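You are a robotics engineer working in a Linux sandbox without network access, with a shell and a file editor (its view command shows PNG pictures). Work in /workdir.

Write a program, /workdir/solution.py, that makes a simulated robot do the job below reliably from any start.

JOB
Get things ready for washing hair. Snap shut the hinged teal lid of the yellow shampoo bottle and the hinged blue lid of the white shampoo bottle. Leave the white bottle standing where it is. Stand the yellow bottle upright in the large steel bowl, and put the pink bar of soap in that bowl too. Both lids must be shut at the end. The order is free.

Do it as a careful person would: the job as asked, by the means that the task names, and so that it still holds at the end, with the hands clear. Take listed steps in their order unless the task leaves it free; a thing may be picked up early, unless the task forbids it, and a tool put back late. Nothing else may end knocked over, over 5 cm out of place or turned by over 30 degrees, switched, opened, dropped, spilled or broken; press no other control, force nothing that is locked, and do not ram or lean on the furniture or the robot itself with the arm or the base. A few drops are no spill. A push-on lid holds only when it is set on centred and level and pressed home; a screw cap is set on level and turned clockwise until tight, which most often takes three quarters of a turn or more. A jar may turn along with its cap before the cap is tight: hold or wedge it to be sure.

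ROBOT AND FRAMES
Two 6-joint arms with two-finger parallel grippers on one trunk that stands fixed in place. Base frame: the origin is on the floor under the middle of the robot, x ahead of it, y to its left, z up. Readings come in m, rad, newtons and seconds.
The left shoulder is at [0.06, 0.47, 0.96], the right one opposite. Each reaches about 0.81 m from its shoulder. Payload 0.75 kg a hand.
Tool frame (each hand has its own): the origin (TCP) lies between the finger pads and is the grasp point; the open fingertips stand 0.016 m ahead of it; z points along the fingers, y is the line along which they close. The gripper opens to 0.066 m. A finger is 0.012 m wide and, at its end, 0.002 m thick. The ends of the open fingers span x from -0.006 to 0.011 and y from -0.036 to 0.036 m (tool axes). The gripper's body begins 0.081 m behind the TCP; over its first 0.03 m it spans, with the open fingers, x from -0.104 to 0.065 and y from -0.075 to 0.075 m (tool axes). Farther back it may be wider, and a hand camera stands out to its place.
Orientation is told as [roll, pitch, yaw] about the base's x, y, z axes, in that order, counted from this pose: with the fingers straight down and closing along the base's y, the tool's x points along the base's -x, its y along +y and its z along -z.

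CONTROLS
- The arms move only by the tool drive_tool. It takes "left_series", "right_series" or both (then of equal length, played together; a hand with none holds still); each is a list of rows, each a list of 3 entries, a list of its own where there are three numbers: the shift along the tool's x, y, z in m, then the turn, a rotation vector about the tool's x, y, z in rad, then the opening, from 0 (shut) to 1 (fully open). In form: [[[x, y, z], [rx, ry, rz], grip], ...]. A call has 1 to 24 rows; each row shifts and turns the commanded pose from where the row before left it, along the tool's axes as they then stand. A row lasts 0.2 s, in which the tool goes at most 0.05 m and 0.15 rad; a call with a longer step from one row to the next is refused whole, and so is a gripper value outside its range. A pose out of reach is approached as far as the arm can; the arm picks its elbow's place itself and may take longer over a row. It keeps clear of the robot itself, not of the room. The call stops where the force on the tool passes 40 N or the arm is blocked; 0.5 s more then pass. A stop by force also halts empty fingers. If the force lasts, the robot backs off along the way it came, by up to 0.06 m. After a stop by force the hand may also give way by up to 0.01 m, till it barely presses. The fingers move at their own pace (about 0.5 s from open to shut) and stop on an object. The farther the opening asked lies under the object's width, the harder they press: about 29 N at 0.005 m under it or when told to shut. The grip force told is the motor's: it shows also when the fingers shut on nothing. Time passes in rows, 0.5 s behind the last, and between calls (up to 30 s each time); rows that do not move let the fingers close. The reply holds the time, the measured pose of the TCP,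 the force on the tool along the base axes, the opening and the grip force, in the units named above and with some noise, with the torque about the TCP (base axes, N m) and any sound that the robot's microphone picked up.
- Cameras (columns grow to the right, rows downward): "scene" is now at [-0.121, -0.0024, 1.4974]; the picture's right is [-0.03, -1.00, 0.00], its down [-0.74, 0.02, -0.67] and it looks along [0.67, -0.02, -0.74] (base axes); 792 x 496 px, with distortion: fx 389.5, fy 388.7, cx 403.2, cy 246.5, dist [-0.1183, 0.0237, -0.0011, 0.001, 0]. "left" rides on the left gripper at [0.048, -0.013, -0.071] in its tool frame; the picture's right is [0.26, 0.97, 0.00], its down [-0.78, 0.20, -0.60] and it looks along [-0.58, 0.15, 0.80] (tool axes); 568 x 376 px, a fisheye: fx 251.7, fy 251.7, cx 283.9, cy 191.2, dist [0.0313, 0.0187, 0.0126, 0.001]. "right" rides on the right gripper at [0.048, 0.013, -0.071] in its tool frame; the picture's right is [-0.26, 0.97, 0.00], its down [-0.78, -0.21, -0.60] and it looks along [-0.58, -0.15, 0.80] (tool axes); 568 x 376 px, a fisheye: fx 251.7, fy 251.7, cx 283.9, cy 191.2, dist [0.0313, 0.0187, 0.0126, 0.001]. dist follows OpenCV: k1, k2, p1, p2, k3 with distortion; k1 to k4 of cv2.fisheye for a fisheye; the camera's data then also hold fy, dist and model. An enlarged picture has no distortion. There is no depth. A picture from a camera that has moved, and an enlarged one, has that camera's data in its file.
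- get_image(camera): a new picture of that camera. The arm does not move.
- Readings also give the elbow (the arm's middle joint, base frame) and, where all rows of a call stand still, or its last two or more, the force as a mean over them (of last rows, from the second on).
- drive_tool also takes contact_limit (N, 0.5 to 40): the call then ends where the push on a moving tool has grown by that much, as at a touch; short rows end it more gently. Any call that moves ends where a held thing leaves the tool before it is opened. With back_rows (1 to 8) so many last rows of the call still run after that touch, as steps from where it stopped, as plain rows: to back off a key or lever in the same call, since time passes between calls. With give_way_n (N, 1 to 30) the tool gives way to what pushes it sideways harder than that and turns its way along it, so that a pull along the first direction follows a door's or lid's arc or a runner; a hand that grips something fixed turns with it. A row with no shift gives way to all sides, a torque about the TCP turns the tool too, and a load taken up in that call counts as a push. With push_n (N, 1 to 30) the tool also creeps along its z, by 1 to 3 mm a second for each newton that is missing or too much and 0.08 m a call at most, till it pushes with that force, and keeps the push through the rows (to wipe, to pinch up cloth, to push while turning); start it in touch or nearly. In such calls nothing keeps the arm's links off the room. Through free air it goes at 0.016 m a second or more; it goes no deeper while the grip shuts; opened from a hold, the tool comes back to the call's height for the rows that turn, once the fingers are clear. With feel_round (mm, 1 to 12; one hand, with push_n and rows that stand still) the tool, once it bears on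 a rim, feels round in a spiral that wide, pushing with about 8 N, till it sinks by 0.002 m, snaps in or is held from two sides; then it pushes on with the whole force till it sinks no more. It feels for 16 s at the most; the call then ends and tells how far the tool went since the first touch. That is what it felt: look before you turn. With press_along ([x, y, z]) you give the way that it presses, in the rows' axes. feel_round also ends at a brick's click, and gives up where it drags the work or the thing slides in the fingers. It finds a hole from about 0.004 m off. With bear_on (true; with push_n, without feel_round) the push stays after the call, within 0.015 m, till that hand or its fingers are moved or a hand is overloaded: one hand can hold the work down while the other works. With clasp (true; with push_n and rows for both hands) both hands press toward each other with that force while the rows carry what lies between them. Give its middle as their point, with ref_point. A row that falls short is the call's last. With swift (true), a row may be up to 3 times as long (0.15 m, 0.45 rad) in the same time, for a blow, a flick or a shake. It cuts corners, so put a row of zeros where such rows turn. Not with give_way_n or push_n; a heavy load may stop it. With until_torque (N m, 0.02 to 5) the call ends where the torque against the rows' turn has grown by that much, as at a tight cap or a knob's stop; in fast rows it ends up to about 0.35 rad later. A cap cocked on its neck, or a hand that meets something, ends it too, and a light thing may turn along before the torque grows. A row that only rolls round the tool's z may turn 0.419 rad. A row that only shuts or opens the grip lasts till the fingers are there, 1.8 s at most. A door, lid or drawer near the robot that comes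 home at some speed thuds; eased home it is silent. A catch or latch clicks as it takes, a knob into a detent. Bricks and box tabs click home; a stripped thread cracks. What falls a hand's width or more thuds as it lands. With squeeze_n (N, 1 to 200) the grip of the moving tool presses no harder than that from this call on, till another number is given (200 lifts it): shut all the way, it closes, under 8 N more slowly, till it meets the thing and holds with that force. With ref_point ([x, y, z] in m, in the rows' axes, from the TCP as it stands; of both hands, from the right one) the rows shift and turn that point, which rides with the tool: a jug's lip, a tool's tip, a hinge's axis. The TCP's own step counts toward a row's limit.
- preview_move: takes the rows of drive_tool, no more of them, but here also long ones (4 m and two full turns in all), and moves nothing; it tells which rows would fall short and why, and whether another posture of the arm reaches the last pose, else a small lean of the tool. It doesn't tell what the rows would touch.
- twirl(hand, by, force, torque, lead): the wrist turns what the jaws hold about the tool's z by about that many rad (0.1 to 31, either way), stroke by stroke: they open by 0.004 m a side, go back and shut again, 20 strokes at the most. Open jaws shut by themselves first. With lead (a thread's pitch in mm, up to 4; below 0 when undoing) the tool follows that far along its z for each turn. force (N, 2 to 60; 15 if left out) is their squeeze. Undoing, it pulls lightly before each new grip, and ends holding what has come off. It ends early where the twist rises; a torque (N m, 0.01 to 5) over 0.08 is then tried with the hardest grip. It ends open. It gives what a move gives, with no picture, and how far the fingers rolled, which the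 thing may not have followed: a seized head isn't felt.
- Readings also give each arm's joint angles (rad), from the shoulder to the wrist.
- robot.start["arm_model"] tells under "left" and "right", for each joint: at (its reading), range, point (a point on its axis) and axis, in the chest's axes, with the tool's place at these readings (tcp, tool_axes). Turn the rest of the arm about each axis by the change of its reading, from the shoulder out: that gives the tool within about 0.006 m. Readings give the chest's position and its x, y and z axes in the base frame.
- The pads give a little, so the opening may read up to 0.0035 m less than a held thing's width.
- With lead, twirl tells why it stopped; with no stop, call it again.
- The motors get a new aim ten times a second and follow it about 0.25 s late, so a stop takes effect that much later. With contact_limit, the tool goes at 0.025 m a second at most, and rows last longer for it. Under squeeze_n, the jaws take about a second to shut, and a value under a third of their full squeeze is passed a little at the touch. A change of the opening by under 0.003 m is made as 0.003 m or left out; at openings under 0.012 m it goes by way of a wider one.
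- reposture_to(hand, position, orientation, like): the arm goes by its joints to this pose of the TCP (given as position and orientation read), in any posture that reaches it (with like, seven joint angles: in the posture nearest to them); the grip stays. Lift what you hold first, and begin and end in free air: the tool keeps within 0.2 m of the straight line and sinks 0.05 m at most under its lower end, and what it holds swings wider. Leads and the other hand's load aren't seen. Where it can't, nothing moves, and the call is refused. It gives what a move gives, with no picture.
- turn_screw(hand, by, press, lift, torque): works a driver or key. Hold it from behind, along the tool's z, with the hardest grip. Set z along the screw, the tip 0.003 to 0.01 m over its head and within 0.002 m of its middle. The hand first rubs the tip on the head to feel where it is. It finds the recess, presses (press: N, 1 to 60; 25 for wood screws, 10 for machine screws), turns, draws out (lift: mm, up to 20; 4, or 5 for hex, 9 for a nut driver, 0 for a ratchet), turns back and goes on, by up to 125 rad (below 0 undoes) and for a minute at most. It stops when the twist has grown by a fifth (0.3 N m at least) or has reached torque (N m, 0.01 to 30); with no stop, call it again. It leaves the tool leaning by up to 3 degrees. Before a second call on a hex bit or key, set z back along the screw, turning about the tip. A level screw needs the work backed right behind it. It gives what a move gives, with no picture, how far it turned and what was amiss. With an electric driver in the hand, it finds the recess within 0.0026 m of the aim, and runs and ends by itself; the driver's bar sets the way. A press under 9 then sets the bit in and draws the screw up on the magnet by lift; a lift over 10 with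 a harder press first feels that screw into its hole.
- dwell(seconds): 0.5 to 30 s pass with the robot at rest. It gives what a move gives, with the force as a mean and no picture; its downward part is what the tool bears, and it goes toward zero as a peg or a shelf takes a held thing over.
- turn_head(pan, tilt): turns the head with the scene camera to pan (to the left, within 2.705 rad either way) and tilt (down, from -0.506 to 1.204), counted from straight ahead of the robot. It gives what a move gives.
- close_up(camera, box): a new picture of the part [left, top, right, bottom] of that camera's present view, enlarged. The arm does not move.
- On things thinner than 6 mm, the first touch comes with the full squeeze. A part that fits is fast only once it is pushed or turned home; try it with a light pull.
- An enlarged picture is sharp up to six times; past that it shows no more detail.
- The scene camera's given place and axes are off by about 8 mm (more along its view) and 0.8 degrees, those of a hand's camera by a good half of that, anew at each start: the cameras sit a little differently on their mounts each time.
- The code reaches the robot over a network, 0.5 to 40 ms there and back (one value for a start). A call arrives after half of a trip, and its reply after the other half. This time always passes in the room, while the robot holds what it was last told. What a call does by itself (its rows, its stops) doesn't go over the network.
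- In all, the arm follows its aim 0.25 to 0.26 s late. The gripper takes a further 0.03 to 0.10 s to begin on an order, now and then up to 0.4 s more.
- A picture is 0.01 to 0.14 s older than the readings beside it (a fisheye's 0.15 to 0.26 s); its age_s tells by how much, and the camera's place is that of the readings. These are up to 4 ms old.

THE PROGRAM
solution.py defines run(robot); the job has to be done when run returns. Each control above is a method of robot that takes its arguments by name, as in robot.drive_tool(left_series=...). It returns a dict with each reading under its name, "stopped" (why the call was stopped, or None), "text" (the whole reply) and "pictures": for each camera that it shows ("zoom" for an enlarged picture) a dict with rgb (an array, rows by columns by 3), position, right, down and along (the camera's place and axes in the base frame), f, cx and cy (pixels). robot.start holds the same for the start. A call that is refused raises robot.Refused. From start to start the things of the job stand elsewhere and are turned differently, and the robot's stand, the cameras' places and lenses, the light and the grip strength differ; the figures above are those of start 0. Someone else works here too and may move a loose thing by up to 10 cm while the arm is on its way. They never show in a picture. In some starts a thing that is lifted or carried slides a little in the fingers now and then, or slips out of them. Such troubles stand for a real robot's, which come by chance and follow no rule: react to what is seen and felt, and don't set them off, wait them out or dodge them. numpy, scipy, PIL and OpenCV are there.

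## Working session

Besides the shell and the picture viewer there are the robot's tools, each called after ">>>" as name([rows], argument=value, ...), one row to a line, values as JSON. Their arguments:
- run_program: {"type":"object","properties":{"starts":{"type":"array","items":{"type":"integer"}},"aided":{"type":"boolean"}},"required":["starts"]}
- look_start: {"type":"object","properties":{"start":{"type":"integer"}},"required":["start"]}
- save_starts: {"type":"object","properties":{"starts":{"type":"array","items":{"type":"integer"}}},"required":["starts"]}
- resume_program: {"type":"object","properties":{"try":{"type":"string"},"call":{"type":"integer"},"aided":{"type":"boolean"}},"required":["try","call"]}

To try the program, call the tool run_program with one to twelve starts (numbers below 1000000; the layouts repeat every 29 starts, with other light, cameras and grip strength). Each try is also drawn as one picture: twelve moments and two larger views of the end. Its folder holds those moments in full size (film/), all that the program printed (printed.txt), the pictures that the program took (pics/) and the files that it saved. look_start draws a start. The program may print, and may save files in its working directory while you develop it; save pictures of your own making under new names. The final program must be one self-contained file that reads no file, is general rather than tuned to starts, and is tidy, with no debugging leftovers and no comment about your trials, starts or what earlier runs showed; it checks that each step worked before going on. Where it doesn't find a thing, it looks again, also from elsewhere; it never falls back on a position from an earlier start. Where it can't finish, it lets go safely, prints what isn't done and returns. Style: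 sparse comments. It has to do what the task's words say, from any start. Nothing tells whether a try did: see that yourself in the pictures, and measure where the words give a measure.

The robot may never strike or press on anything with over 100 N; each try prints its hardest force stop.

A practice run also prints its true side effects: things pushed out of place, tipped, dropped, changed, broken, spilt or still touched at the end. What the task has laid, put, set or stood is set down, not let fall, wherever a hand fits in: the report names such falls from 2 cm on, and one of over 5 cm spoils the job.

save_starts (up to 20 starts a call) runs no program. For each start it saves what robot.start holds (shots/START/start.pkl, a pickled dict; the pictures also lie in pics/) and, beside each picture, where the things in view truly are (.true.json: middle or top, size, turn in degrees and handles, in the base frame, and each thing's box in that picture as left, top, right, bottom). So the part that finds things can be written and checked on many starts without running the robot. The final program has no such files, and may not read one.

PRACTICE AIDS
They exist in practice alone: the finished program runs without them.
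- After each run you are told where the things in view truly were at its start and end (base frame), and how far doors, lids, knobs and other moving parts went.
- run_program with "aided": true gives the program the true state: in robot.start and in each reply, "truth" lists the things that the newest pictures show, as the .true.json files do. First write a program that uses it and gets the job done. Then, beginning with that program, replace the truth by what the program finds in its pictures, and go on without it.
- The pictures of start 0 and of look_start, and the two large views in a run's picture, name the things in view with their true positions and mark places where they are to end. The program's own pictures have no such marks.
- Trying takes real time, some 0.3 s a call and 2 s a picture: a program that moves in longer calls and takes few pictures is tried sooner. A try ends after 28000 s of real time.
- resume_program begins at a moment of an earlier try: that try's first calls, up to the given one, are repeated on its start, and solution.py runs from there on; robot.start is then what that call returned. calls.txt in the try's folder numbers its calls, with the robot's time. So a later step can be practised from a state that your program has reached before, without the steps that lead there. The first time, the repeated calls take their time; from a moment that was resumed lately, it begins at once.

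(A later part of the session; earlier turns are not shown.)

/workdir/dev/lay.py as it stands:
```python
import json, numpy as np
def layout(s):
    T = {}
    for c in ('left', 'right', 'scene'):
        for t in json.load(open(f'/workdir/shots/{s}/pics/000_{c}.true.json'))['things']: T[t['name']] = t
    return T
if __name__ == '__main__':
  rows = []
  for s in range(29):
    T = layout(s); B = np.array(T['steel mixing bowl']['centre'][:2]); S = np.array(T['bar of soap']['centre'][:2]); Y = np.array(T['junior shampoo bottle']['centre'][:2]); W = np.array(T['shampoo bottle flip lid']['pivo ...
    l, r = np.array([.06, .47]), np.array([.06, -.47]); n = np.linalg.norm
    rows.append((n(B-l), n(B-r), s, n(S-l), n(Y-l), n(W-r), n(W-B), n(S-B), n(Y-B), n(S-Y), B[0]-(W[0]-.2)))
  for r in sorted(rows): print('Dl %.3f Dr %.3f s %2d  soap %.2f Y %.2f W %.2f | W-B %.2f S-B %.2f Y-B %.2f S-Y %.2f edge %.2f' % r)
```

```bash
cd /workdir/dev; cat a_head.py b_arm.py g_run.py x_hook.py
```

```text
"""Snap both shampoo lids shut, then put the soap and the yellow bottle into the steel bowl."""
from collections import Counter, namedtuple
from contextlib import suppress
from functools import partial
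from itertools import product

import cv2
import numpy as np
from scipy.optimize import least_squares
from scipy.spatial import cKDTree
from scipy.spatial.transform import Rotation

X, Y, UP = np.eye(3)
DOWN_POSE = np.diag([-1.0, 1.0, -1.0])
TABLE = 0.85
BOWL_FLOOR = TABLE + 0.004
RIM = TABLE + 0.125
BOTTLE_HEIGHT = 0.195
OPENING = 0.066
WRIST = 0.2
REACH = 0.588
LOADED_REACH = 0.576
FALLEN = 0.35
HANDOVER_COST = 0.9
LIDDED = ("white bottle", "yellow bottle")
TRIES = 5

Pose = namedtuple("Pose", "p R lid", defaults=[0.0])


class Trouble(Exception):
    """A step that cannot be carried out as things stand."""


class ForceStop(Trouble):
    """A move that the force limit cut short."""


def norm(v):
    return np.linalg.norm(v, axis=-1)


def unit(v):
    return np.asarray(v, float) / norm(v)[..., None]


def rot(v):
    return cv2.Rodrigues(np.asarray(v, float))[0]


def rotvec(R):
    return Rotation.from_matrix(R).as_rotvec()


def heading(azimuth):
    return np.stack([np.cos(azimuth), np.sin(azimuth), 0 * azimuth], -1)


def bearing(v):
    return np.arctan2(v[1], v[0])


def wrap(angle, period=2 * np.pi):
    return (angle + period / 2) % period - period / 2


def aim(azimuth, tilt, roll=0.0):
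    """Tool axes for fingers that lean from straight down by tilt towards azimuth."""
    return rot(azimuth * UP) @ rot(-tilt * Y) @ DOWN_POSE @ rot(roll * UP)


def put(points, frame):
    return np.asarray(points) @ frame.R.T + frame.p


def compose(frame, pose):
    return Pose(put(pose.p, frame), frame.R @ pose.R, pose.lid)


def inverse(pose):
    return Pose(-pose.R.T @ pose.p, pose.R.T)


def shifted(pose, by):
    return pose._replace(p=pose.p + by)


def backed(pose, distance):
    return shifted(pose, -distance * pose.R[:, 2])


def level(pose):
    """The same place and heading, upright."""
    return pose._replace(R=rot(bearing(pose.R[:, 0]) * UP))


def lean(pose):
    return np.arccos(np.clip(pose.R[2, 2], -1, 1))


class Arm:
    """One arm: its kinematics, and moves that lead the joints through their friction."""

    def __init__(self, robot, side):
        self.robot, self.side = robot, side
        self.sign = 1 if side == "left" else -1
        model, chest = robot.start["arm_model"][side], np.array(robot.start["chest position"])
        self.used = [i for i, (low, high) in enumerate(model["range"]) if high > low]
        self.q0 = np.array(model["at"])[self.used]
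        self.low, self.high = np.array(model["range"])[self.used].T
        self.points = np.array(model["point"])[self.used] + chest
        self.axes = unit(np.array(model["axis"])[self.used])
        self.tool0 = Pose(model["tcp"] + chest, Rotation.from_matrix(np.transpose(model["tool_axes"])).as_matrix())
        self.shoulder = self.points[1]
        self.body = hand_points(self.sign)
        self.grip, self.heard = 1.0, ""
        self.holds, self.held, self.taken_at, self.sag = None, None, None, 0.0
        self.read(robot.start)
        self.command, self.lead = self.q, np.zeros(6)

    def read(self, reply):
        turned = Rotation.from_euler("xyz", reply[self.side + "_orientation"]).as_matrix()
        self.pose = Pose(np.array(reply[self.side + "_position"]), turned @ DOWN_POSE)
        self.opening = reply[self.side + "_opening"]
        self.force = np.array(reply[self.side + "_force"])
        self.heard += str(reply.get("heard") or "")
        self.q = self.solve(self.pose, np.array(reply[self.side + "_joint angles"])[self.used])[0]

    def chain(self, q):
        """The tool's pose, and each joint's axis and place."""
        R, t, axes, points = np.eye(3), np.zeros(3), [], []
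        for axis, point, turn in zip(self.axes, self.points, q - self.q0):
            axes.append(R @ axis)
            points.append(R @ point + t)
            R = R @ rot(axis * turn)
            t = points[-1] - R @ point
        return compose(Pose(t, R), self.tool0), np.array(axes), np.array(points)

    def tool(self, q):
        return self.chain(q)[0]

    def solve(self, goal, q):
        for _ in range(40):
            tool, axes, points = self.chain(q)
            error = np.r_[goal.p - tool.p, WRIST * rotvec(goal.R @ tool.R.T)]
            if norm(error) < 1e-4:
                break
            J = np.vstack([np.cross(axes, tool.p - points).T, WRIST * axes.T])
            step = np.linalg.solve(J.T @ J + 2e-5 * np.eye(6), J.T @ error)
            q = np.clip(q + step * min(1.0, 0.4 / np.abs(step).max()), self.low, self.high)
        return q, norm(error)

    def stretch(self, pose):
        return norm(backed(pose, WRIST).p - self.shoulder)

    def azimuth(self, point):
        return bearing(point - self.shoulder)

    def reachable(self, pose, reach=REACH):
        """The pose, drawn in level towards the shoulder if it lies too far out."""
        wrist = backed(pose, WRIST).p - self.shoulder
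        excess = norm(wrist[:2]) - np.sqrt(max(0, (reach - 0.001) ** 2 - wrist[2] ** 2))
        return shifted(pose, -max(0, excess) * heading(bearing(wrist)))

    def posture(self, pose):
        """Joint angles for a pose, with the forearm rolled least; None if out of reach."""
        if not 0.2 < self.stretch(pose) < REACH + 0.008:
            return None
        wrist = backed(pose, WRIST).p
        q = np.array([-self.sign * self.azimuth(wrist), 0, 1.2, 0, 0, 0])
        for _ in range(7):
            straight, axes, points = self.chain(q)
            J = np.cross(axes[:3], points[4] - points[:3]).T
            q[:3] += np.clip(np.linalg.solve(J, wrist - points[4]), -0.5, 0.5)
        a, b, c = Rotation.from_matrix(straight.R.T @ pose.R @ rot(1e-4 * Y)).as_euler("ZYZ")
        signs = np.sign(np.sum(axes[3:] * straight.R.T[[2, 1, 2]], 1))
        both = [np.r_[q[:3], wrap(signs * angles)] for angles in ((a, b, c), (a + np.pi, -b, c + np.pi))]
        both = [q for q in both if np.all((q > self.low + 0.1) & (q < self.high - 0.1))]
        return min(both, key=lambda q: q[3] ** 2 + 0.7 * q[5] ** 2, default=None)

    def straight(self, way, q, step=0.03, turn=0.11):
        """Joint angles along straight lines through the poses of way."""
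        track, last = [], self.tool(q)
        for goal in way:
            swing = rotvec(goal.R @ last.R.T)
            count = int(max(norm(goal.p - last.p) / step, norm(swing) / turn)) + 1
            for part in np.arange(1, count + 1) / count:
                q, miss = self.solve(Pose(last.p + part * (goal.p - last.p), rot(part * swing) @ last.R), q)
                if miss > 0.003:
                    raise Trouble(f"the {self.side} arm cannot reach there")
                track.append(q)
            last = goal
        return track

    def jointwise(self, postures, step):
        """Joint angles along straight lines in joint space."""
        track, last = [], self.q
        for q in postures:
            count = np.max(np.abs(q - last) / [step / 0.7, step / 0.7, step / 0.5, 0.14, 0.11, 0.14])
            track += list(np.linspace(last, q, int(np.ceil(count)) + 1)[1:])
            last = q
        return track or [last]

    def friction(self, q):
        """Each joint's sag and the half-width of its dead band."""
        tool, _, points = self.chain(q)
        levers = (np.array([points[2], points[4], tool.p]) - self.shoulder) @ heading(self.azimuth(points[4]))
        lever = levers @ [0.35, 0.4, 0.25]
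        return (np.array([0, 40 * lever, 0, 0, 3, 0]) / 1000,
                np.array([3.5, 10.5 + 23 * lever, 8.5, 4.5, 5, 4.5]) / 1000)

    def send(self, commands, leeway=0.12):
        """Drive the commanded pose through these joint angles; the hand must stay within leeway of it."""
        rows, places, (p, R, _) = [], [], self.tool(self.command)
        for goal in map(self.tool, commands):
            swing = rotvec(R.T @ goal.R)
            count = int(max(norm(goal.p - p) / 0.048, norm(swing) / 0.145)) + 1
            places += list(np.linspace(p, goal.p, count + 1)[1:])
            for _ in range(count):
                rows.append([(R.T @ (goal.p - p) / count).tolist(), (swing / count).tolist(), self.grip])
                R = R @ rot(swing / count)
            p = goal.p
        for first in range(0, len(rows), 24):
            reply = self.robot.drive_tool(**{self.side + "_series": rows[first:first + 24]})
            self.read(reply)
            stopped = reply["stopped"]
            if stopped or norm(self.pose.p - places[first:first + 24][-1]) > leeway:
                sag, band = self.friction(self.q)
                self.command, self.lead = self.q, np.clip(sag / band, -1, 1)
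                kind = ForceStop if "force" in str(stopped) else Trouble
                raise kind(f"the {self.side} arm did not get there: {stopped or 'it fell short'}")
        self.command = commands[-1]

    def lead_along(self, track, touching):
        commands, last, lead = [], self.q, self.lead
        for i, q in enumerate(track):
            ahead = track[min(i + 1, len(track) - 1)] - last
            lead = np.where(np.abs(ahead) > 0.002, np.sign(ahead), lead)
            sag, band = self.friction(q)
            if i == 0 and np.any(np.abs(lead - self.lead)[:3] > 0.5) and not touching:
                commands.append(self.q - sag + 0.9 * lead * band)
            commands.append(q - sag + lead * band)
            last = q
        self.lead = lead
        self.send(commands + commands[-1:], 0.06)
        if not touching:
            self.command = self.q - sag + lead * band

    def follow(self, track, touching=False):
        """Drive along a track. Friction alone can trip the force stop; so go on slowly while that gets ahead."""
        stops = []
        while True:
            try:
                return self.lead_along(track, touching)
            except ForceStop:
                if self.q[2] > 1.3 or any(norm(self.pose.p - stop) < 0.008 for stop in stops):
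                    raise
                stops.append(self.pose.p)
                passed = np.argmin(norm(np.array(track) - self.q))
                track = self.jointwise(track[min(passed + 1, len(track) - 1):], 0.008)

    def move(self, *way, step=0.03, within=None, touching=False):
        """Straight moves through the poses; with within, the last is corrected until it is that near."""
        self.follow(self.straight(way, self.q, step), touching)
        for _ in range(2):
            if within and norm(self.pose.p - way[-1].p) > within:
                self.follow(self.straight(way[-1:], self.q, step))

    def nudge(self, by):
        """Shift the commanded pose, whatever the hand bears on."""
        self.send([self.solve(shifted(self.tool(self.command), by), self.command)[0]])

    def settle(self, depth):
        """Sink in small steps until the hand bears on something; tells whether it does."""
        floor, stalls = self.pose.p[2] - depth, 0
        while stalls < 2 and self.pose.p[2] > floor:
            before = self.pose.p[2]
            with suppress(ForceStop):
                self.nudge(-0.0035 * UP)
            stalls = stalls + 1 if before - self.pose.p[2] < 0.0012 else 0
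        return stalls == 2

    def set_grip(self, grip):
        self.grip = grip
        self.send([self.command] * 3)


def run(robot):
    job = Job(robot)
    robot.turn_head(pan=0, tilt=0.8)
    for _ in range(8 * TRIES):
        try:
            if not job.work():
                break
        except (Trouble, robot.Refused, ValueError, cv2.error) as trouble:
            print("Trouble:", trouble)
    left = [what for what, _, _ in job.steps_left()]
    print("Not done: " + "; ".join(left) if left else "Done.")
def _run(robot):
    st = pickle.load(open('/workdir/shots/19/start.pkl', 'rb'))
    for k in ('arm_model', 'chest position'): robot.start.setdefault(k, st[k])
    arm = Arm(robot, 'left'); arm.set_grip(1.0)
    z0 = arm.pose.p[2]
    for _ in range(14):
        if arm.pose.p[2] < z0 - 0.02: break
        arm.nudge(-0.004 * UP)
    robot.get_image(camera='left')
    back = unit(-arm.pose.R[:, 2] * [1, 1, 0])
    for _ in range(7): arm.nudge(0.008 * back)
    for _ in range(5): arm.nudge(0.008 * back + 0.016 * UP)
    robot.dwell(seconds=1); log(tstate())
```

```bash
cd /workdir/dev; cat e_eyes.py offline.py ed.py show.sh; cat dbg.py
```

```text
def turned_round(pose):
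    return pose._replace(R=pose.R @ rot(np.pi * UP))


def hunches(name, view, pixel):
    """Groups of poses that a patch of a thing's colour may stand for, each group with its slack."""
    least = view.fisheye * np.array([0, 0, 0.02, 0.1, 0.1, 0, 0])
    if name == "soap":
        p = view.at_height(pixel, TABLE + 0.022)[0] - 0.005 * UP
        guesses = [Pose(p, rot(yaw * UP)) for yaw in np.arange(4) * np.pi / 4]
        yield guesses, np.maximum(least, [0.03, 0.03, 0.004, 0.1, 0.1, 1, 0.01])
        return
    p = view.at_height(pixel, TABLE + BOTTLE_HEIGHT + 0.006)[0] - 0.005 * UP
    guesses = [Pose(p, rot(yaw * UP), lid) for yaw in np.arange(8) * np.pi / 4 for lid in (0.1, 1.8)]
    yield guesses, np.maximum(least, [0.03, 0.03, 0.004, 0.03, 0.015, 1, 0.5])
    bodies = view.blobs("yellow")[:3]
    if name != "yellow bottle" or not bodies:
        return
    # It may lie on the table or lean on the bowl.
    for cap_height, body_heights, spread in ((0.022, [0.022], 0.003), (0.16, [0.05, 0.11], 0.02)):
        cap, guesses = view.at_height(pixel, TABLE + cap_height)[0], []
        for (body, _), height in product(bodies, body_heights):
            axis = unit(cap - view.at_height(body, TABLE + height)[0])
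            R = rot(np.arccos(axis[2]) * unit(np.cross(UP, axis))) @ rot(bearing(axis) * UP)
            guesses += [Pose(cap, R @ rot(turn * UP), lid) for turn in (0, np.pi) for lid in (0.1, 1.8)]
        yield guesses, np.maximum(least, [0.03, 0.03, spread, 10 * spread, 10 * spread, 0.3, 0.5])


class Eyes:
    """Finds the things, and keeps their last known poses."""

    def __init__(self, robot, arms):
        self.robot = robot
        self.arms = {arm.side: arm for arm in arms}
        self.things = {}
        self.scene_shift, self.trust = np.zeros(3), 1.0
        self.touched, self.swung, self.snapped = {}, set(), set()
        self.mounts = {side: (np.zeros(3), 0.5) for side in self.arms}
        for side, picture in robot.start["pictures"].items():
            if side in self.arms:
                self.check_mount(self.arms[side], picture)

    def check_mount(self, arm, picture):
        """Learn from the open fingertips where the hand's camera really sits."""
        if arm.opening > OPENING - 0.001:
            shift, score = View(picture).align(put(FINGER_WIRE, arm.pose), 0.014, signed=True)
            if score > self.mounts[arm.side][1]:
                self.mounts[arm.side] = (-arm.pose.R.T @ shift, score)

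    def view(self, camera, box=None):
        reply = self.robot.get_image(camera=camera) if box is None else self.robot.close_up(camera=camera, box=box)
        picture = reply["pictures"][camera if box is None else "zoom"]
        if camera == "scene":
            return View(picture, self.scene_shift, self.things.get("bowl"))
        arm = self.arms[camera]
        if box is None and self.mounts[camera][1] < 0.8:
            self.check_mount(arm, picture)
        return View(picture, arm.pose.R @ self.mounts[camera][0])

    def zoom(self, camera, view, points, margin):
        pixels, margin = view.project(points), margin * view.scale(points.mean(0))
        box = np.r_[np.maximum(pixels.min(0) - margin, 0), np.minimum(pixels.max(0) + margin, view.size - 1)]
        if np.any(box[2:] - box[:2] < 12):
            return view
        return self.view(camera, box.astype(int).tolist())

    def in_bowl(self, name):
        if name not in self.things or "bowl" not in self.things:
            return False
        return bool(norm((self.things[name].p - self.things["bowl"].p)[:2]) < 0.075)

    def lid_open(self, name):
        return name in LIDDED and (name not in self.snapped or name in self.things and self.things[name].lid > 0.3)

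    def lid_guesses(self, name, pose, slack):
        if slack[6] < 0.1:
            return [pose]
        guesses = [pose._replace(lid=lid) for lid in (0.1, 0.9, 1.8)]
        if pose.lid < 0.1 and name not in self.swung:
            # A lid that looked shut has not shown on which side its hinge is.
            guesses.append(turned_round(guesses[-1]))
        return guesses

    def rim_places(self, view):
        """Places where the bowl's rim may be, the likeliest first."""
        if "bowl" in self.things:
            yield self.things["bowl"].p
        sheets = [np.array(list(product(np.arange(0.2, 0.85, 0.006), np.arange(-0.5, 0.5, 0.006), [RIM + dz])))
                  for dz in (-0.012, 0, 0.012)]
        places = np.vstack(sheets)
        scores = np.concatenate([view.edge_scores(ring(0.126), sheet, 1.5, False) for sheet in sheets])
        for _ in range(3):
            best = places[scores.argmax()]
            yield best
            scores[norm(places - best) < 0.04] = -1

    def find_bowl(self, camera, view):
        """Locate the rim; as its height is known, that also corrects the scene camera."""
        for middle in self.rim_places(view):
            shift, score = view.align(RIM_WIRE + middle, 0.012)
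            if score < 0.4:
                continue
            close = self.zoom(camera, view, RIM_WIRE[:, 0] + middle + shift, 0.015)
            finer, score = close.align(RIM_WIRE + middle + shift, 0.008)
            middle = middle + shift + finer
            correction = (RIM - middle[2]) * UP
            if score > 0.42 and norm(correction) < 0.04:
                if camera == "scene":
                    self.scene_shift = self.scene_shift + correction
                    view.position += correction
                return Pose(middle + correction, np.eye(3))
        return None

    def find(self, name, camera, view):
        """Search a view for a thing on the table or in the bowl."""
        known, blobs, fits = self.things.get(name), view.blobs(COLOURS_OF[name][0])[:4], [(None, 0.55)]
        if name == "soap" and self.in_bowl(name):
            # The rim and the bottle may leave no more than a glimpse of it.
            inside = [(pixel, area) for pixel, area in blobs
                      if norm((view.at_height(pixel, TABLE + 0.022)[0] - self.things["bowl"].p)[:2]) < 0.11]
            if inside:
                blobs, fits = inside, [(known, 0.8)]
        for pixel, area in blobs:
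            for guesses, slack in hunches(name, view, pixel):
                p = guesses[0].p
                if area < (0.016 * view.scale(p)) ** 2 or not (0.15 < p[0] < 0.85 and abs(p[1]) < 0.7):
                    continue
                earlier = self.lid_guesses(name, known, slack) if known and norm(known.p - p) < 0.06 else []
                outline = np.vstack([part for colour in COLOURS_OF[name] for part in parts(colour, guesses[0])])
                close = self.zoom(camera, view, outline, 0.045)
                for some in filter(None, (earlier, earlier + guesses)):
                    pose, quality = fit(close, name, some, slack)
                    if quality > 0.85:
                        return pose
                    fits.append((pose, quality))
            pose = max(fits, key=lambda found: found[1])[0]
            if pose:
                return pose
        return None

    def survey(self, names, camera="scene"):
        """Look for things with a camera; returns those that were not found."""
        view, found = self.view(camera), []
        for name in names:
            pose = self.find_bowl(camera, view) if name == "bowl" else self.find(name, camera, view)
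            if pose and name == "bowl" and self.in_bowl("soap"):
                self.things["soap"] = shifted(self.things["soap"], pose.p - self.things["bowl"].p)
            if pose and name in self.swung and name in self.things and pose.lid < 0.7:
                pose = turned_round(pose) if pose.R[:, 0] @ self.things[name].R[:, 0] < -0.7 else pose
            if pose:
                self.things[name] = pose
                found.append(name)
        if camera == "scene":
            self.reconcile(found)
        return [name for name in names if name not in found]

    def reconcile(self, found):
        """Correct the scene camera by the places where a hand has just touched things."""
        for name in self.touched.keys() & found:
            error = (self.touched[name].p - self.things[name].p) * [1, 1, 0]
            if norm(error) < 0.05 * self.trust:
                self.scene_shift = self.scene_shift + self.trust * error
                self.things.update({other: shifted(self.things[other], self.trust * error) for other in found})
                self.trust = 0.5
        self.touched.clear()

    def measure(self, arm, name, expected, slack=None):
        """The pose of a thing near a hand, by that hand's camera."""
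        slack = slack or (0.015, 0.015, 0.015, 0.08, 0.08, 0.15, 0.4 if self.lid_open(name) else 0.01)
        pose, quality = fit(self.view(arm.side), name, self.lid_guesses(name, expected, slack), np.array(slack))
        if quality < 0.45:
            raise Trouble(f"the {arm.side} hand does not see the {name}")
        return pose

    def sight(self, arm, name):
        """Measure a thing anew. A standing bottle seems to lean as far as the hand is askew; allow for that."""
        last = self.things[name]
        if name not in LIDDED or lean(last) > FALLEN:
            return self.measure(arm, name, last)
        pose = self.measure(arm, name, level(last))
        return shifted(pose, 0.8 * np.cross(np.cross(pose.R[:, 2], UP), pose.p - arm.pose.p))

    def measure_load(self, arm, sag):
        """Measure the bottle over the bowl with the scene camera, so that both share its errors."""
        view, expected = self.view("scene"), shifted(compose(arm.pose, arm.held), -sag * UP)
        close = self.zoom("scene", view, surface(arm.holds, expected), 0.04)
        slack = np.array([0.006, 0.006, 0.004, 0.05, 0.05, 0.1, 0.01])
        pose, quality = fit(close, arm.holds, [expected], slack, ["yellow"])
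        arm.held = compose(inverse(arm.pose), pose if quality > 0.6 else expected)

    def check_bowl(self):
        expected = self.things["bowl"]
        if self.survey(["bowl"]) or norm(self.things["bowl"].p - expected.p) > 0.02:
            raise Trouble("the bowl is not where it was")

    def look(self, arm, name, tolerance):
        """Renew the pose of a thing that a hand is approaching, until two looks agree."""
        first = self.things[name]
        for _ in range(3):
            last = self.things[name]
            pose = self.things[name] = self.sight(arm, name)
            if norm((pose.p - first.p)[:2]) > tolerance:
                break
            if norm((pose.p - last.p)[:2]) < 0.005:
                return pose
        raise Trouble(f"the {name} is not where it was")


import sys, pickle, time, types
sys.path.insert(0, '/workdir/dev')
for f in ('a_head', 'c_view', 'd_shapes', 'b_arm', 'e_eyes', 'f_job'): exec(open(f'/workdir/dev/{f}.py').read())
from lay import layout
np.set_printoptions(precision=3, suppress=True, linewidth=220)
def make(s):
    st = pickle.load(open(f'/workdir/shots/{s}/start.pkl', 'rb')); st['pictures'] = {}
    job = Job(types.SimpleNamespace(start=st)); T = layout(s)
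    Yb, S = T['junior shampoo bottle'], T['bar of soap']
    job.things.update({'bowl': Pose(np.r_[T['steel mixing bowl']['centre'][:2], RIM], np.eye(3)),
        'white bottle': Pose(np.array(T['shampoo bottle flip lid']['pivot']) + [.021, 0, -.001], np.eye(3), 1.75),
        'yellow bottle': Pose(np.r_[Yb['centre'][:2], 1.045], rot(np.radians(Yb['yaw'] - 90) * UP), 1.92),
        'soap': Pose(np.array(S['centre']), rot(np.radians(S['yaw']) * UP))})
    return job
import json, glob
def load(path):
    path = path.replace('.png', ''); d = json.load(open(path + '.json')); d['rgb'] = cv2.imread(path + '.png')[:, :, ::-1]; return d
import contextlib
class F:
    def __init__(s, name): s.name = '/workdir/dev/' + name + '.py'; s.t = open(s.name).read()
    def sub(s, a, b):
        assert s.t.count(a) == 1, (s.t.count(a), a); s.t = s.t.replace(a, b); return s
    def between(s, a, b, new):
        i = s.t.index(a); j = s.t.index(b, i) if b else len(s.t); s.t = s.t[:i] + new + s.t[j:]; return s
    def __enter__(s): return s
    def __exit__(s, e, *a):
        if e is None: open(s.name, 'w').write(s.t)
#!/bin/sh
# show.sh run pattern count
awk "/$2/{f=1} f" /workdir/runs/$1/log.txt | sed 's/err \[[^]]*\] [0-9.]*d F/F/; s/dq.*op/op/; s/  */ /g; s/\[ /[/g' | cut -c1-${4:-170} | head -$3
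import sys, pickle, time, traceback
np.set_printoptions(precision=3, suppress=True, linewidth=220)
TRUTH = {}
NAMES = {'soap': 'bar of soap', 'yellow bottle': 'junior shampoo bottle', 'white bottle': 'shampoo bottle', 'bowl': 'steel mixing bowl'}
LOG = open('log.txt', 'w', buffering=1) if __name__ != '__main__' else sys.stdout
def log(*a): print(*a, file=LOG)
def note(rep):
    t = rep.get('truth')
    if isinstance(t, dict): t = t.get('things', t)
    if t is not None:
        TRUTH.clear(); TRUTH.update({x['name']: x for x in t})
    return rep
def tstate():
    out = []
    for k, n in NAMES.items():
        t = TRUTH.get(n); l = TRUTH.get(n + ' flip lid')
        if t: out.append((k, f"{k[0]}{t['centre']} y{t['yaw']:.0f} t{t['tilt']}"))
        if l: out.append((k + 'l', f"{k[0]}lid {l['now']}"))
    new = [v for k, v in out if SHOWN.get(k) != v]; SHOWN.update(out)
    return ' '.join(new)
SHOWN = {}
class Spy:
    def __init__(self, robot): self.r = robot; self.start = note(robot.start); self.Refused = robot.Refused; self.last = robot.start; self.n = 0
    def __getattr__(self, k):
        f = getattr(self.r, k)
        def g(*a, **kw):
            rep = note(f(*a, **kw)); self.n += 1
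            if 'left_force' in rep: self.last = rep
            if rep.get('stopped') or rep.get('heard'): log(f'  !! call {self.n}', rep.get('stopped'), rep.get('heard'), self.last['left_force'], self.last['right_force'])
            if k == 'drive_tool' and ('short' in rep['text'] or 'reach' in rep['text']): log('  ?? call', self.n, ' '.join(l for l in rep['text'].split(chr(10)) if 'short' in l or 'reach' in l)[:500], np.round(rep['left_joint angles'], 2), np.round(rep['right_joint angles'], 2))
            return rep
        return g
_follow = Arm.follow
def follow(self, track, *a, **k):
    _follow(self, track, *a, **k); g = self.tool(track[-1]); r = self.robot.last
    log(f"  #{self.robot.n} {self.side[0]} t={r['t']} to", g.p, 'err', np.round((self.pose.p - g.p) * 1e3, 1), f"{np.degrees(norm(rotvec(self.pose.R @ g.R.T))):.1f}d F", np.round(r[self.side + '_force']), 'q', np.round(self.q[2:], 2), 'dq %.2f' % np.abs(self.q - track[-1]).max(), 'op', self.opening, tstate())
    tau(self)
def tau(self):
    r = self.robot.last; tool, axes, points = self.chain(self.q)
    J = np.vstack([np.cross(axes, tool.p - points).T, axes.T]); t = J.T @ np.r_[r[self.side + '_force'], r[self.side + '_torque']]
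    print(self.robot.n, self.sign, int(bool(self.holds)), *self.q.round(4), *self.lead.round(2), *t.round(3), *r[self.side + '_force'], file=TAU)
TAU = open('tau.txt', 'w', buffering=1)
Arm.follow = follow
_set_grip = Arm.set_grip
def set_grip(self, g):
    _set_grip(self, g); log(f'  #{self.robot.n} grip', g, self.opening, self.robot.last[self.side + '_grip_force'], tstate())
Arm.set_grip = set_grip
_nudge = Arm.nudge
def nudge(self, by):
    _nudge(self, by); log(f'  #{self.robot.n} nudge', self.pose.p * 1e3, np.round(self.robot.last[self.side + '_force']), tstate())
Arm.nudge = nudge
def true_pose(name):
    t = TRUTH.get(NAMES[name]); l = TRUTH.get(NAMES[name] + ' flip lid')
    if l:
        ax = unit(l['axis']); u = unit(np.cross(UP, ax)); return np.array(l['pivot']) + .021 * u - .001 * UP, bearing(u), l['now']
    if t and name == 'soap': return np.array(t['centre']), np.radians(t['yaw']), 0
    if t and name != 'bowl': return np.array(t['centre']) + .098 * UP, np.radians(t['yaw'] - 90), None
_fit = fit; COUNT = [0]
def fit(view, name, guesses, slack, *a):
    t0 = time.time(); pose, q = _fit(view, name, guesses, slack, *a); COUNT[0] += 1; tp = true_pose(name)
    if view.fisheye and name != 'soap':
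        st = sys._getframe(); callers = []
        while st: callers.append(st.f_code.co_name); st = st.f_back
        t = TRUTH.get(NAMES[name]) or {}
        d = {k: v for k, v in vars(view).items() if k not in ('hsv', 'bowl')}; d['rgb'] = d['rgb'].astype(np.float16)
        pickle.dump(dict(view=d, name=name, guesses=[tuple(g) for g in guesses], slack=slack, truth=tp, tilt=t.get('tilt'), callers=[c for c in callers if c != 'g'][1:4]), open(f'fit{COUNT[0]:02d}.pkl', 'wb'))
    if pose is None: log(f'  fit{COUNT[0]} {name}: nothing')
    else: log(f'  fit{COUNT[0]} {name} q={q:.2f} p', pose.p, f'yaw {np.degrees(bearing(pose.R[:, 0])):.0f} up', np.round(np.degrees(pose.R[:2, 2]), 1), f'lid {np.degrees(pose.lid):.0f} moved', np.round((pose.p - guesses[0].p) * 1e3, 1), *(('| err', np.round((pose.p - tp[0]) * 1e3, 1), f'{np.degrees(wrap(bearing(pose.R[:, 0]) - tp[1], np.pi)):.1f}d lid', tp[2]) if tp else ()), f'{time.time() - t0:.1f}s')
    ims = []
    for view in [view]:
        im = (np.clip(view.rgb, 0, 1) ** .7 * 255).astype(np.uint8)[:, :, ::-1].copy(); P = pose or guesses[0]
        for c in COLOURS_OF[name]:
            for part in parts(c, P): cv2.polylines(im, [cv2.convexHull((np.clip(view.project(part), -3e3, 3e3) * 16).astype(np.int32))], True, (0, 0, 255), 1, cv2.LINE_AA, 4)
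            pts = np.vstack(parts(c, P)); r = view.outline(c, pts.mean(0), .6 * norm(pts - pts.mean(0)).max() + slack[0])
            for u in view.project(view.position + r): cv2.circle(im, tuple(np.round(u).astype(int)), 1, (0, 255, 0), -1)
        ims.append(cv2.resize(im, (568, 376)))
    cv2.imwrite(f'fit{COUNT[0]:02d}.jpg', np.vstack(ims))
    return pose, q
def traced(cls, *names):
    for n in names:
        def wrap_(f, n=n):
            def g(self, *a, **k):
                t0 = time.time(); log(f'> {n}', *[x for x in a if isinstance(x, (str, int, float))])
                try: r = f(self, *a, **k)
                except Trouble as e: log(f'< {n} TROUBLE {e}'); raise
                if n.startswith(('plan', 'find_bowl')): log(f'< {n} {time.time() - t0:.1f}s', ' '.join(str(r).replace('array', '').replace('np.float64', '').split())[:260])
                return r
            return g
        setattr(cls, n, wrap_(getattr(cls, n)))
traced(Job, *[n for n, f in vars(Job).items() if callable(f) and not isinstance(f, staticmethod) and n not in ('__init__', 'room', 'nearer_arm', 'park', 'close_in', 'in_bowl', 'undone', 'other', 'plan_lay', 'plan_takeover', 'check_hold', 'plan_stand', 'stand_way', 'lay_way', 'lifted', 'withdraw', 'steps_left', 'work', 'search', 'raise_load', 'righting_way')])
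_align = View.align; SCORE = [0]
def align(self, *a, **k):
    r = _align(self, *a, **k); SCORE[0] = r[1]; return r
View.align = align
_survey = Eyes.survey
def survey(self, names, *a):
    r = _survey(self, names, *a); b = TRUTH.get(NAMES['bowl'])
    log('  survey: missing', r, 'score %.2f' % SCORE[0], 'shift', self.scene_shift, *(('bowl err', np.round((self.things['bowl'].p - b['centre'])[:2] * 1e3)) if b and 'bowl' in self.things else ()), tstate()); return r
Eyes.survey = survey
DROP = "@DROP@"
_stand = Job.stand_bottle; DONE = []
def stand_bottle(self, arm):
    if DROP == 'table' and not DONE:
        DONE.append(1); rng = np.random.default_rng(int(abs(self.robot.start['left_force'][0]) * 1e3 + abs(arm.q[0]) * 1e5))
        b = compose(arm.pose, arm.held); t = Pose(b.p - .1 * UP, rot(rng.choice([-1, 1]) * .3 * b.R[:, 1]) @ b.R)
        arm.move(arm.reachable(compose(t, inverse(arm.held))), step=.015); arm.set_grip(1.0); arm.holds = None; self.robot.dwell(seconds=2); log('DROPPED', tstate()); raise Trouble('dropped on purpose')
    _stand(self, arm)
Job.stand_bottle = stand_bottle
_find = Eyes.find
def find(self, name, camera, view):
    if DROP == 'blind' and camera == 'scene' and name != 'white bottle' and name not in self.things and name not in DONE: return None
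    r = _find(self, name, camera, view)
    if r: DONE.append(name) if DROP == 'blind' else None
    return r
Eyes.find = find
_way = Job.lay_way; _sway = Job.plan_stand
if DROP == 'fail':
    def check_bowl(self): raise Trouble('injected')
    Eyes.check_bowl = check_bowl; TRIES = 2
_run = run
def run(robot):
    try: _run(Spy(robot))
    except Exception as e: log(traceback.format_exc()); print('CRASH', repr(e))
```

```bash
cd /workdir/dev; cat d_shapes.py | head -90
```

```text
def slab(*rings):
    """Corners of a convex body from its rings: height, half length, half width, squareness."""
    circle = heading(np.linspace(0, 2 * np.pi, 32, endpoint=False))[:, :2]
    return np.vstack([np.c_[np.sign(circle) * np.abs(circle) ** (2 / n) * [a, b], np.full(32, z)]
                      for z, a, b, n in rings])


def block(low, high, spacing=0.015):
    return np.array(list(product(*[np.linspace(a, b, int((b - a) / spacing) + 2) for a, b in zip(low, high)])))


def skin(corners):
    """Points all over a slab, some 8 mm apart."""
    rings = corners.reshape(-1, 32, 3)
    rings = np.concatenate([[rings[0] * [0, 0, 1]], rings, [rings[-1] * [0, 0, 1]]])
    return np.vstack([np.linspace(a, b, int(norm(b - a).max() / 0.008) + 2).reshape(-1, 3)
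                      for a, b in zip(rings, rings[1:])])


def ring(radius, z=0.0, count=72):
    angle = np.linspace(0, 2 * np.pi, count, endpoint=False)
    return radius * heading(angle[:, None] + [0, 0.01]) + z * UP


# A bottle's frame lies in the top of its cap; its x points from the hinge to the lid's tab.
HINGE = np.array([-0.021, 0, 0.001])
CAP = slab((-0.015, 0.0202, 0.0202, 2), (0, 0.0202, 0.0202, 2))
LID = slab((-0.0016, 0.0202, 0.0202, 2), (0.0083, 0.0202, 0.0202, 2))
TAB = block((0.015, -0.0068, 0.0007), (0.0241, 0.0068, 0.0034))
SHOULDER = (-0.0403, 0.0196, 0.031, 2.4)
BODY = slab((-0.194, 0.016, 0.029, 2.8), (-0.1886, 0.0216, 0.0375, 2.8), (-0.0556, 0.0216, 0.0375, 2.8),
            (-0.0477, 0.0201, 0.0361, 2.8), SHOULDER)
NECK = slab(SHOULDER, (-0.016, 0.016, 0.016, 2))
SOAP = slab(*[(0.003 * np.sign(a) + 0.012 * np.sin(a), 0.031 + 0.012 * np.cos(a), 0.015 + 0.012 * np.cos(a), 3.6)
              for a in np.radians([-90, -65, -35, -1, 1, 35, 65, 90])])
# The bowl's frame lies in the middle of its rim.
RIM_WIRE = np.vstack([ring(0.1297), ring(0.1225, -0.0035)])
BOWL = np.vstack([ring(0.1228 * np.cos(a), -0.0117 - 0.1228 * np.sin(a), 120)[:, 0]
                  for a in np.linspace(-0.07, 1.1, 24)] + [ring(0.13, 0, 120)[:, 0]])
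# The outline of an open finger as its hand's camera sees it.
FINGER_EDGE = np.array([[0.0134, 0.0495, -0.012], [0.0088, 0.0336, 0.0164],
                        [-0.0008, 0.0331, 0.0152], [-0.0179, 0.0379, -0.03]])
FINGER_WIRE = np.array([(a + (b - a) * (part + np.array([[0], [0.01 * side]]))) * [1, side, 1]
                        for side in (-1, 1) for a, b in zip(FINGER_EDGE, FINGER_EDGE[1:])
                        for part in np.linspace(0.1, 0.9, 10)])
PAD = np.array([0.003, 0.0, 0.0])
GRIP_WIDTH = {"soap": 0.053, "yellow bottle": 0.04}
COLOURS_OF = {"white bottle": ("blue",), "yellow bottle": ("teal", "yellow"), "soap": ("pink",)}


def parts(colour, pose):
    """The convex parts of that colour, in the base frame."""
    if colour in ("pink", "yellow"):
        return [put(part, pose) for part in ([SOAP] if colour == "pink" else [BODY, NECK])]
    swing = Pose(HINGE, rot(-pose.lid * Y))
    return [put(part, pose) for part in (CAP, put(LID - HINGE, swing), put(TAB - HINGE, swing))]


def surface(name, pose):
    if name == "bowl":
        return put(BOWL, pose)
    if name == "soap":
        return put(skin(SOAP), pose)
    lid = put(np.vstack([skin(LID), TAB]) - HINGE, Pose(HINGE, rot(-pose.lid * Y)))
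    return put(np.vstack([skin(BODY), skin(NECK), skin(CAP), lid]), pose)


def hand_points(sign):
    """Fingers, slide, cameras and wrist of a hand, in its tool frame."""
    fingers = [(0.003 + x * (0.005 + 0.021 * s), side * (0.033 + y * (0.002 + 0.024 * min(s, 0.8))), 0.016 - 0.071 * s)
               for s in np.linspace(0, 1, 8) for x in (-1, 0, 1) for y in (0, 1) for side in (-1, 1)]
    camera = [(x, y - 0.013 * sign, z) for y in (-0.01, 0, 0.01) for x, z in
              ((0.045, -0.078), (0.058, -0.066), (0.068, -0.078), (0.056, -0.091))]
    return np.vstack([fingers, camera, block((-0.028, -0.075, -0.111), (0.03, 0.075, -0.081)),
                      block((-0.112, -0.024, -0.15), (-0.05, 0.024, -0.1)),
                      block((-0.035, -0.04, -0.24), (0.035, 0.04, -0.12), 0.02)])


def rise_needed(points, bowl, margin=0.0):
    """How far points must be raised to keep that margin over the bowl."""
    radius = norm((points - bowl.p)[..., :2]) + margin
    inside = np.maximum(BOWL_FLOOR, RIM - 0.0117 - np.sqrt(np.maximum(0.1228 ** 2 - radius ** 2, 0)))
    ground = np.select([radius < 0.1228, radius < 0.14 + 2 * margin], [inside, RIM], TABLE)
    return np.max(ground + bowl.p[2] - RIM + margin - points[..., 2], axis=-1)


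def outside(points, corners):
    """Signed distance of plane points from the convex hull of corners."""
    hull = corners[cv2.convexHull(corners.astype(np.float32), returnPoints=False)[:, 0]]
    side = np.roll(hull, -1, 0) - hull
```

```bash
cd /workdir/runs; ls | tail -30; for r in 036_start164 036_start126 035_start164 035_start126; do echo == $r; cut -c1-200 $r/log.txt 2>/dev/null | head -32; done
```

```text
032_start151
032_start152
032_start153
032_start154
032_start155
032_start156
032_start157
032_start158
032_start159
032_start160
033_start157
033_start158
033_start161
033_start162
033_start163
033_start164
034_start158
034_start164
034_start165
034_start166
034_start167
034_start168
034_start169
034_start170
034_start171
034_start172
034_start173
034_start174
035_start164
036_start126
== 036_start164
== 036_start126
  #1 grip 1.0 0.066 0.0 s[0.466, -0.078, 0.869] y128 t1 y[0.502, -0.044, 0.952] y123 t2 ylid -0.0 w[0.53, -0.29, 0.947] y90 t0 wlid -0.0 b[0.474, -0.059, 0.912] y79 t0
  #2 nudge [ 495.8  -44.6 1046.5] [ 3. -2.  7.] 
  #3 nudge [ 495.2  -43.8 1042.4] [ 4. -3.  7.] 
  #4 nudge [ 495.6  -44.5 1040.3] [ 2. -2.  6.] 
  #5 nudge [ 495.4  -44.4 1036.3] [ 3. -1.  8.] 
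  #6 nudge [ 495.1  -44.4 1032.3] [ 2. -2.  8.] y[0.503, -0.044, 0.952] y123 t1
  #7 nudge [ 494.9  -44.4 1027.7] [ 2. -2.  7.] y[0.503, -0.043, 0.952] y123 t1
  #8 nudge [ 494.8  -45.  1024.2] [ 3. -2.  7.] y[0.503, -0.044, 0.952] y123 t1
  #10 nudge [ 491.2  -40.2 1005.6] [ 11. -11.   2.] y[0.501, -0.044, 0.952] y123 t2
  #11 nudge [486.4 -34.8 995.2] [ 16. -17.  -0.] y[0.501, -0.044, 0.952] y126 t2
  #12 nudge [481.2 -28.7 995.4] [ 15. -16.  -1.] y[0.5, -0.043, 0.952] y130 t3
  #13 nudge [476.  -22.4 996.3] [ 14. -16.  -2.] y[0.5, -0.042, 0.952] y130 t2
  #14 nudge [470.4 -16.2 997.3] [ 13. -16.  -1.] y[0.501, -0.041, 0.952] y131 t1
  #15 nudge [465.3 -10.  996.7] [ 14. -15.  -2.] y[0.502, -0.04, 0.951] y132 t0
  #16 nudge [459.7  -4.1 998.4] [ 13. -15.  -1.] 
  #17 nudge [ 455.     1.8 1015. ] [ 12. -15.  -3.] 
  #18 nudge [ 450.3    7.1 1032.4] [ 13. -13.  -3.] 
  #19 nudge [ 445.3   13.2 1048.6] [ 10. -12.  -3.] 
  #20 nudge [ 440.3   19.2 1064.4] [ 10. -11.  -1.] 
  #21 nudge [ 435.1   26.  1079.7] [ 7. -9. -2.] 

== 035_start164
  #1 grip 1.0 0.0659 0.2 s[0.513, 0.043, 0.869] y126 t0 y[0.552, 0.075, 0.952] y134 t2 ylid 0.0 w[0.58, -0.19, 0.947] y90 t0 wlid -0.0 b[0.536, 0.058, 0.912] y-177 t0
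  #2 nudge [ 549.9   73.4 1042.1] [ 16. -14.   2.] ylid -0.0
  #3 nudge [ 549.8   73.7 1039.9] [ 16. -12.   2.] 
  #4 nudge [ 549.8   73.5 1038.8] [ 14. -11.   4.] 
  #5 nudge [ 549.7   74.4 1035.6] [ 13. -11.   4.] 
  #6 nudge [ 549.6   74.5 1034.2] [ 12. -10.   4.] ylid 0.0
  #7 nudge [ 550.    74.5 1033.3] [10. -8.  4.] 
  #8 nudge [ 550.    74.9 1031.7] [10. -7.  6.] ylid -0.0
  #9 nudge [ 549.9   74.9 1029.9] [ 8. -7.  6.] 
  #10 nudge [ 549.7   75.2 1027.9] [ 7. -6.  5.] y[0.553, 0.076, 0.952] y134 t1
  #11 nudge [ 550.    75.4 1026.4] [ 5. -4.  7.] 
  #12 nudge [ 550.    75.8 1024.5] [ 5. -3.  6.] 
  #13 nudge [ 549.6   76.  1022.2] [ 4. -2.  6.] y[0.553, 0.076, 0.952] y134 t2
  #15 nudge [ 544.7   79.5 1006.8] [12. -9.  2.] y[0.551, 0.074, 0.952] y134 t3
  #16 nudge [539.1  83.8 998.7] [ 16. -12.   0.] y[0.55, 0.074, 0.952] y137 t3
  #17 nudge [532.5  89.4 999.1] [ 16. -12.   0.] y[0.549, 0.075, 0.952] y141 t4
  #18 nudge [527.2  94.4 999.5] [ 16. -12.   0.] y[0.549, 0.077, 0.952] y145 t3
  #19 nudge [522.   99.6 999.3] [ 15. -12.  -1.] s[0.513, 0.043, 0.869] y126 t1 y[0.551, 0.078, 0.952] y148 t2
  #20 nudge [514.9 105.5 998.5] [ 15. -11.  -0.] s[0.513, 0.042, 0.869] y127 t2 y[0.552, 0.082, 0.951] y152 t1
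  #21 nudge [508.4 110.6 999.5] [ 15. -11.   0.] y[0.552, 0.083, 0.951] y153 t0
  #22 nudge [ 503.4  115.5 1016.8] [13. -9. -2.] 
  #23 nudge [ 497.5  121.  1033.1] [14. -9. -0.] 
  #24 nudge [ 490.5  127.  1048.5] [11. -8. -2.] 
  #25 nudge [ 484.4  133.  1064.7] [12. -9. -1.] 
  #26 nudge [ 476.7  139.5 1078.6] [ 6. -5. -3.] 

== 035_start126
```

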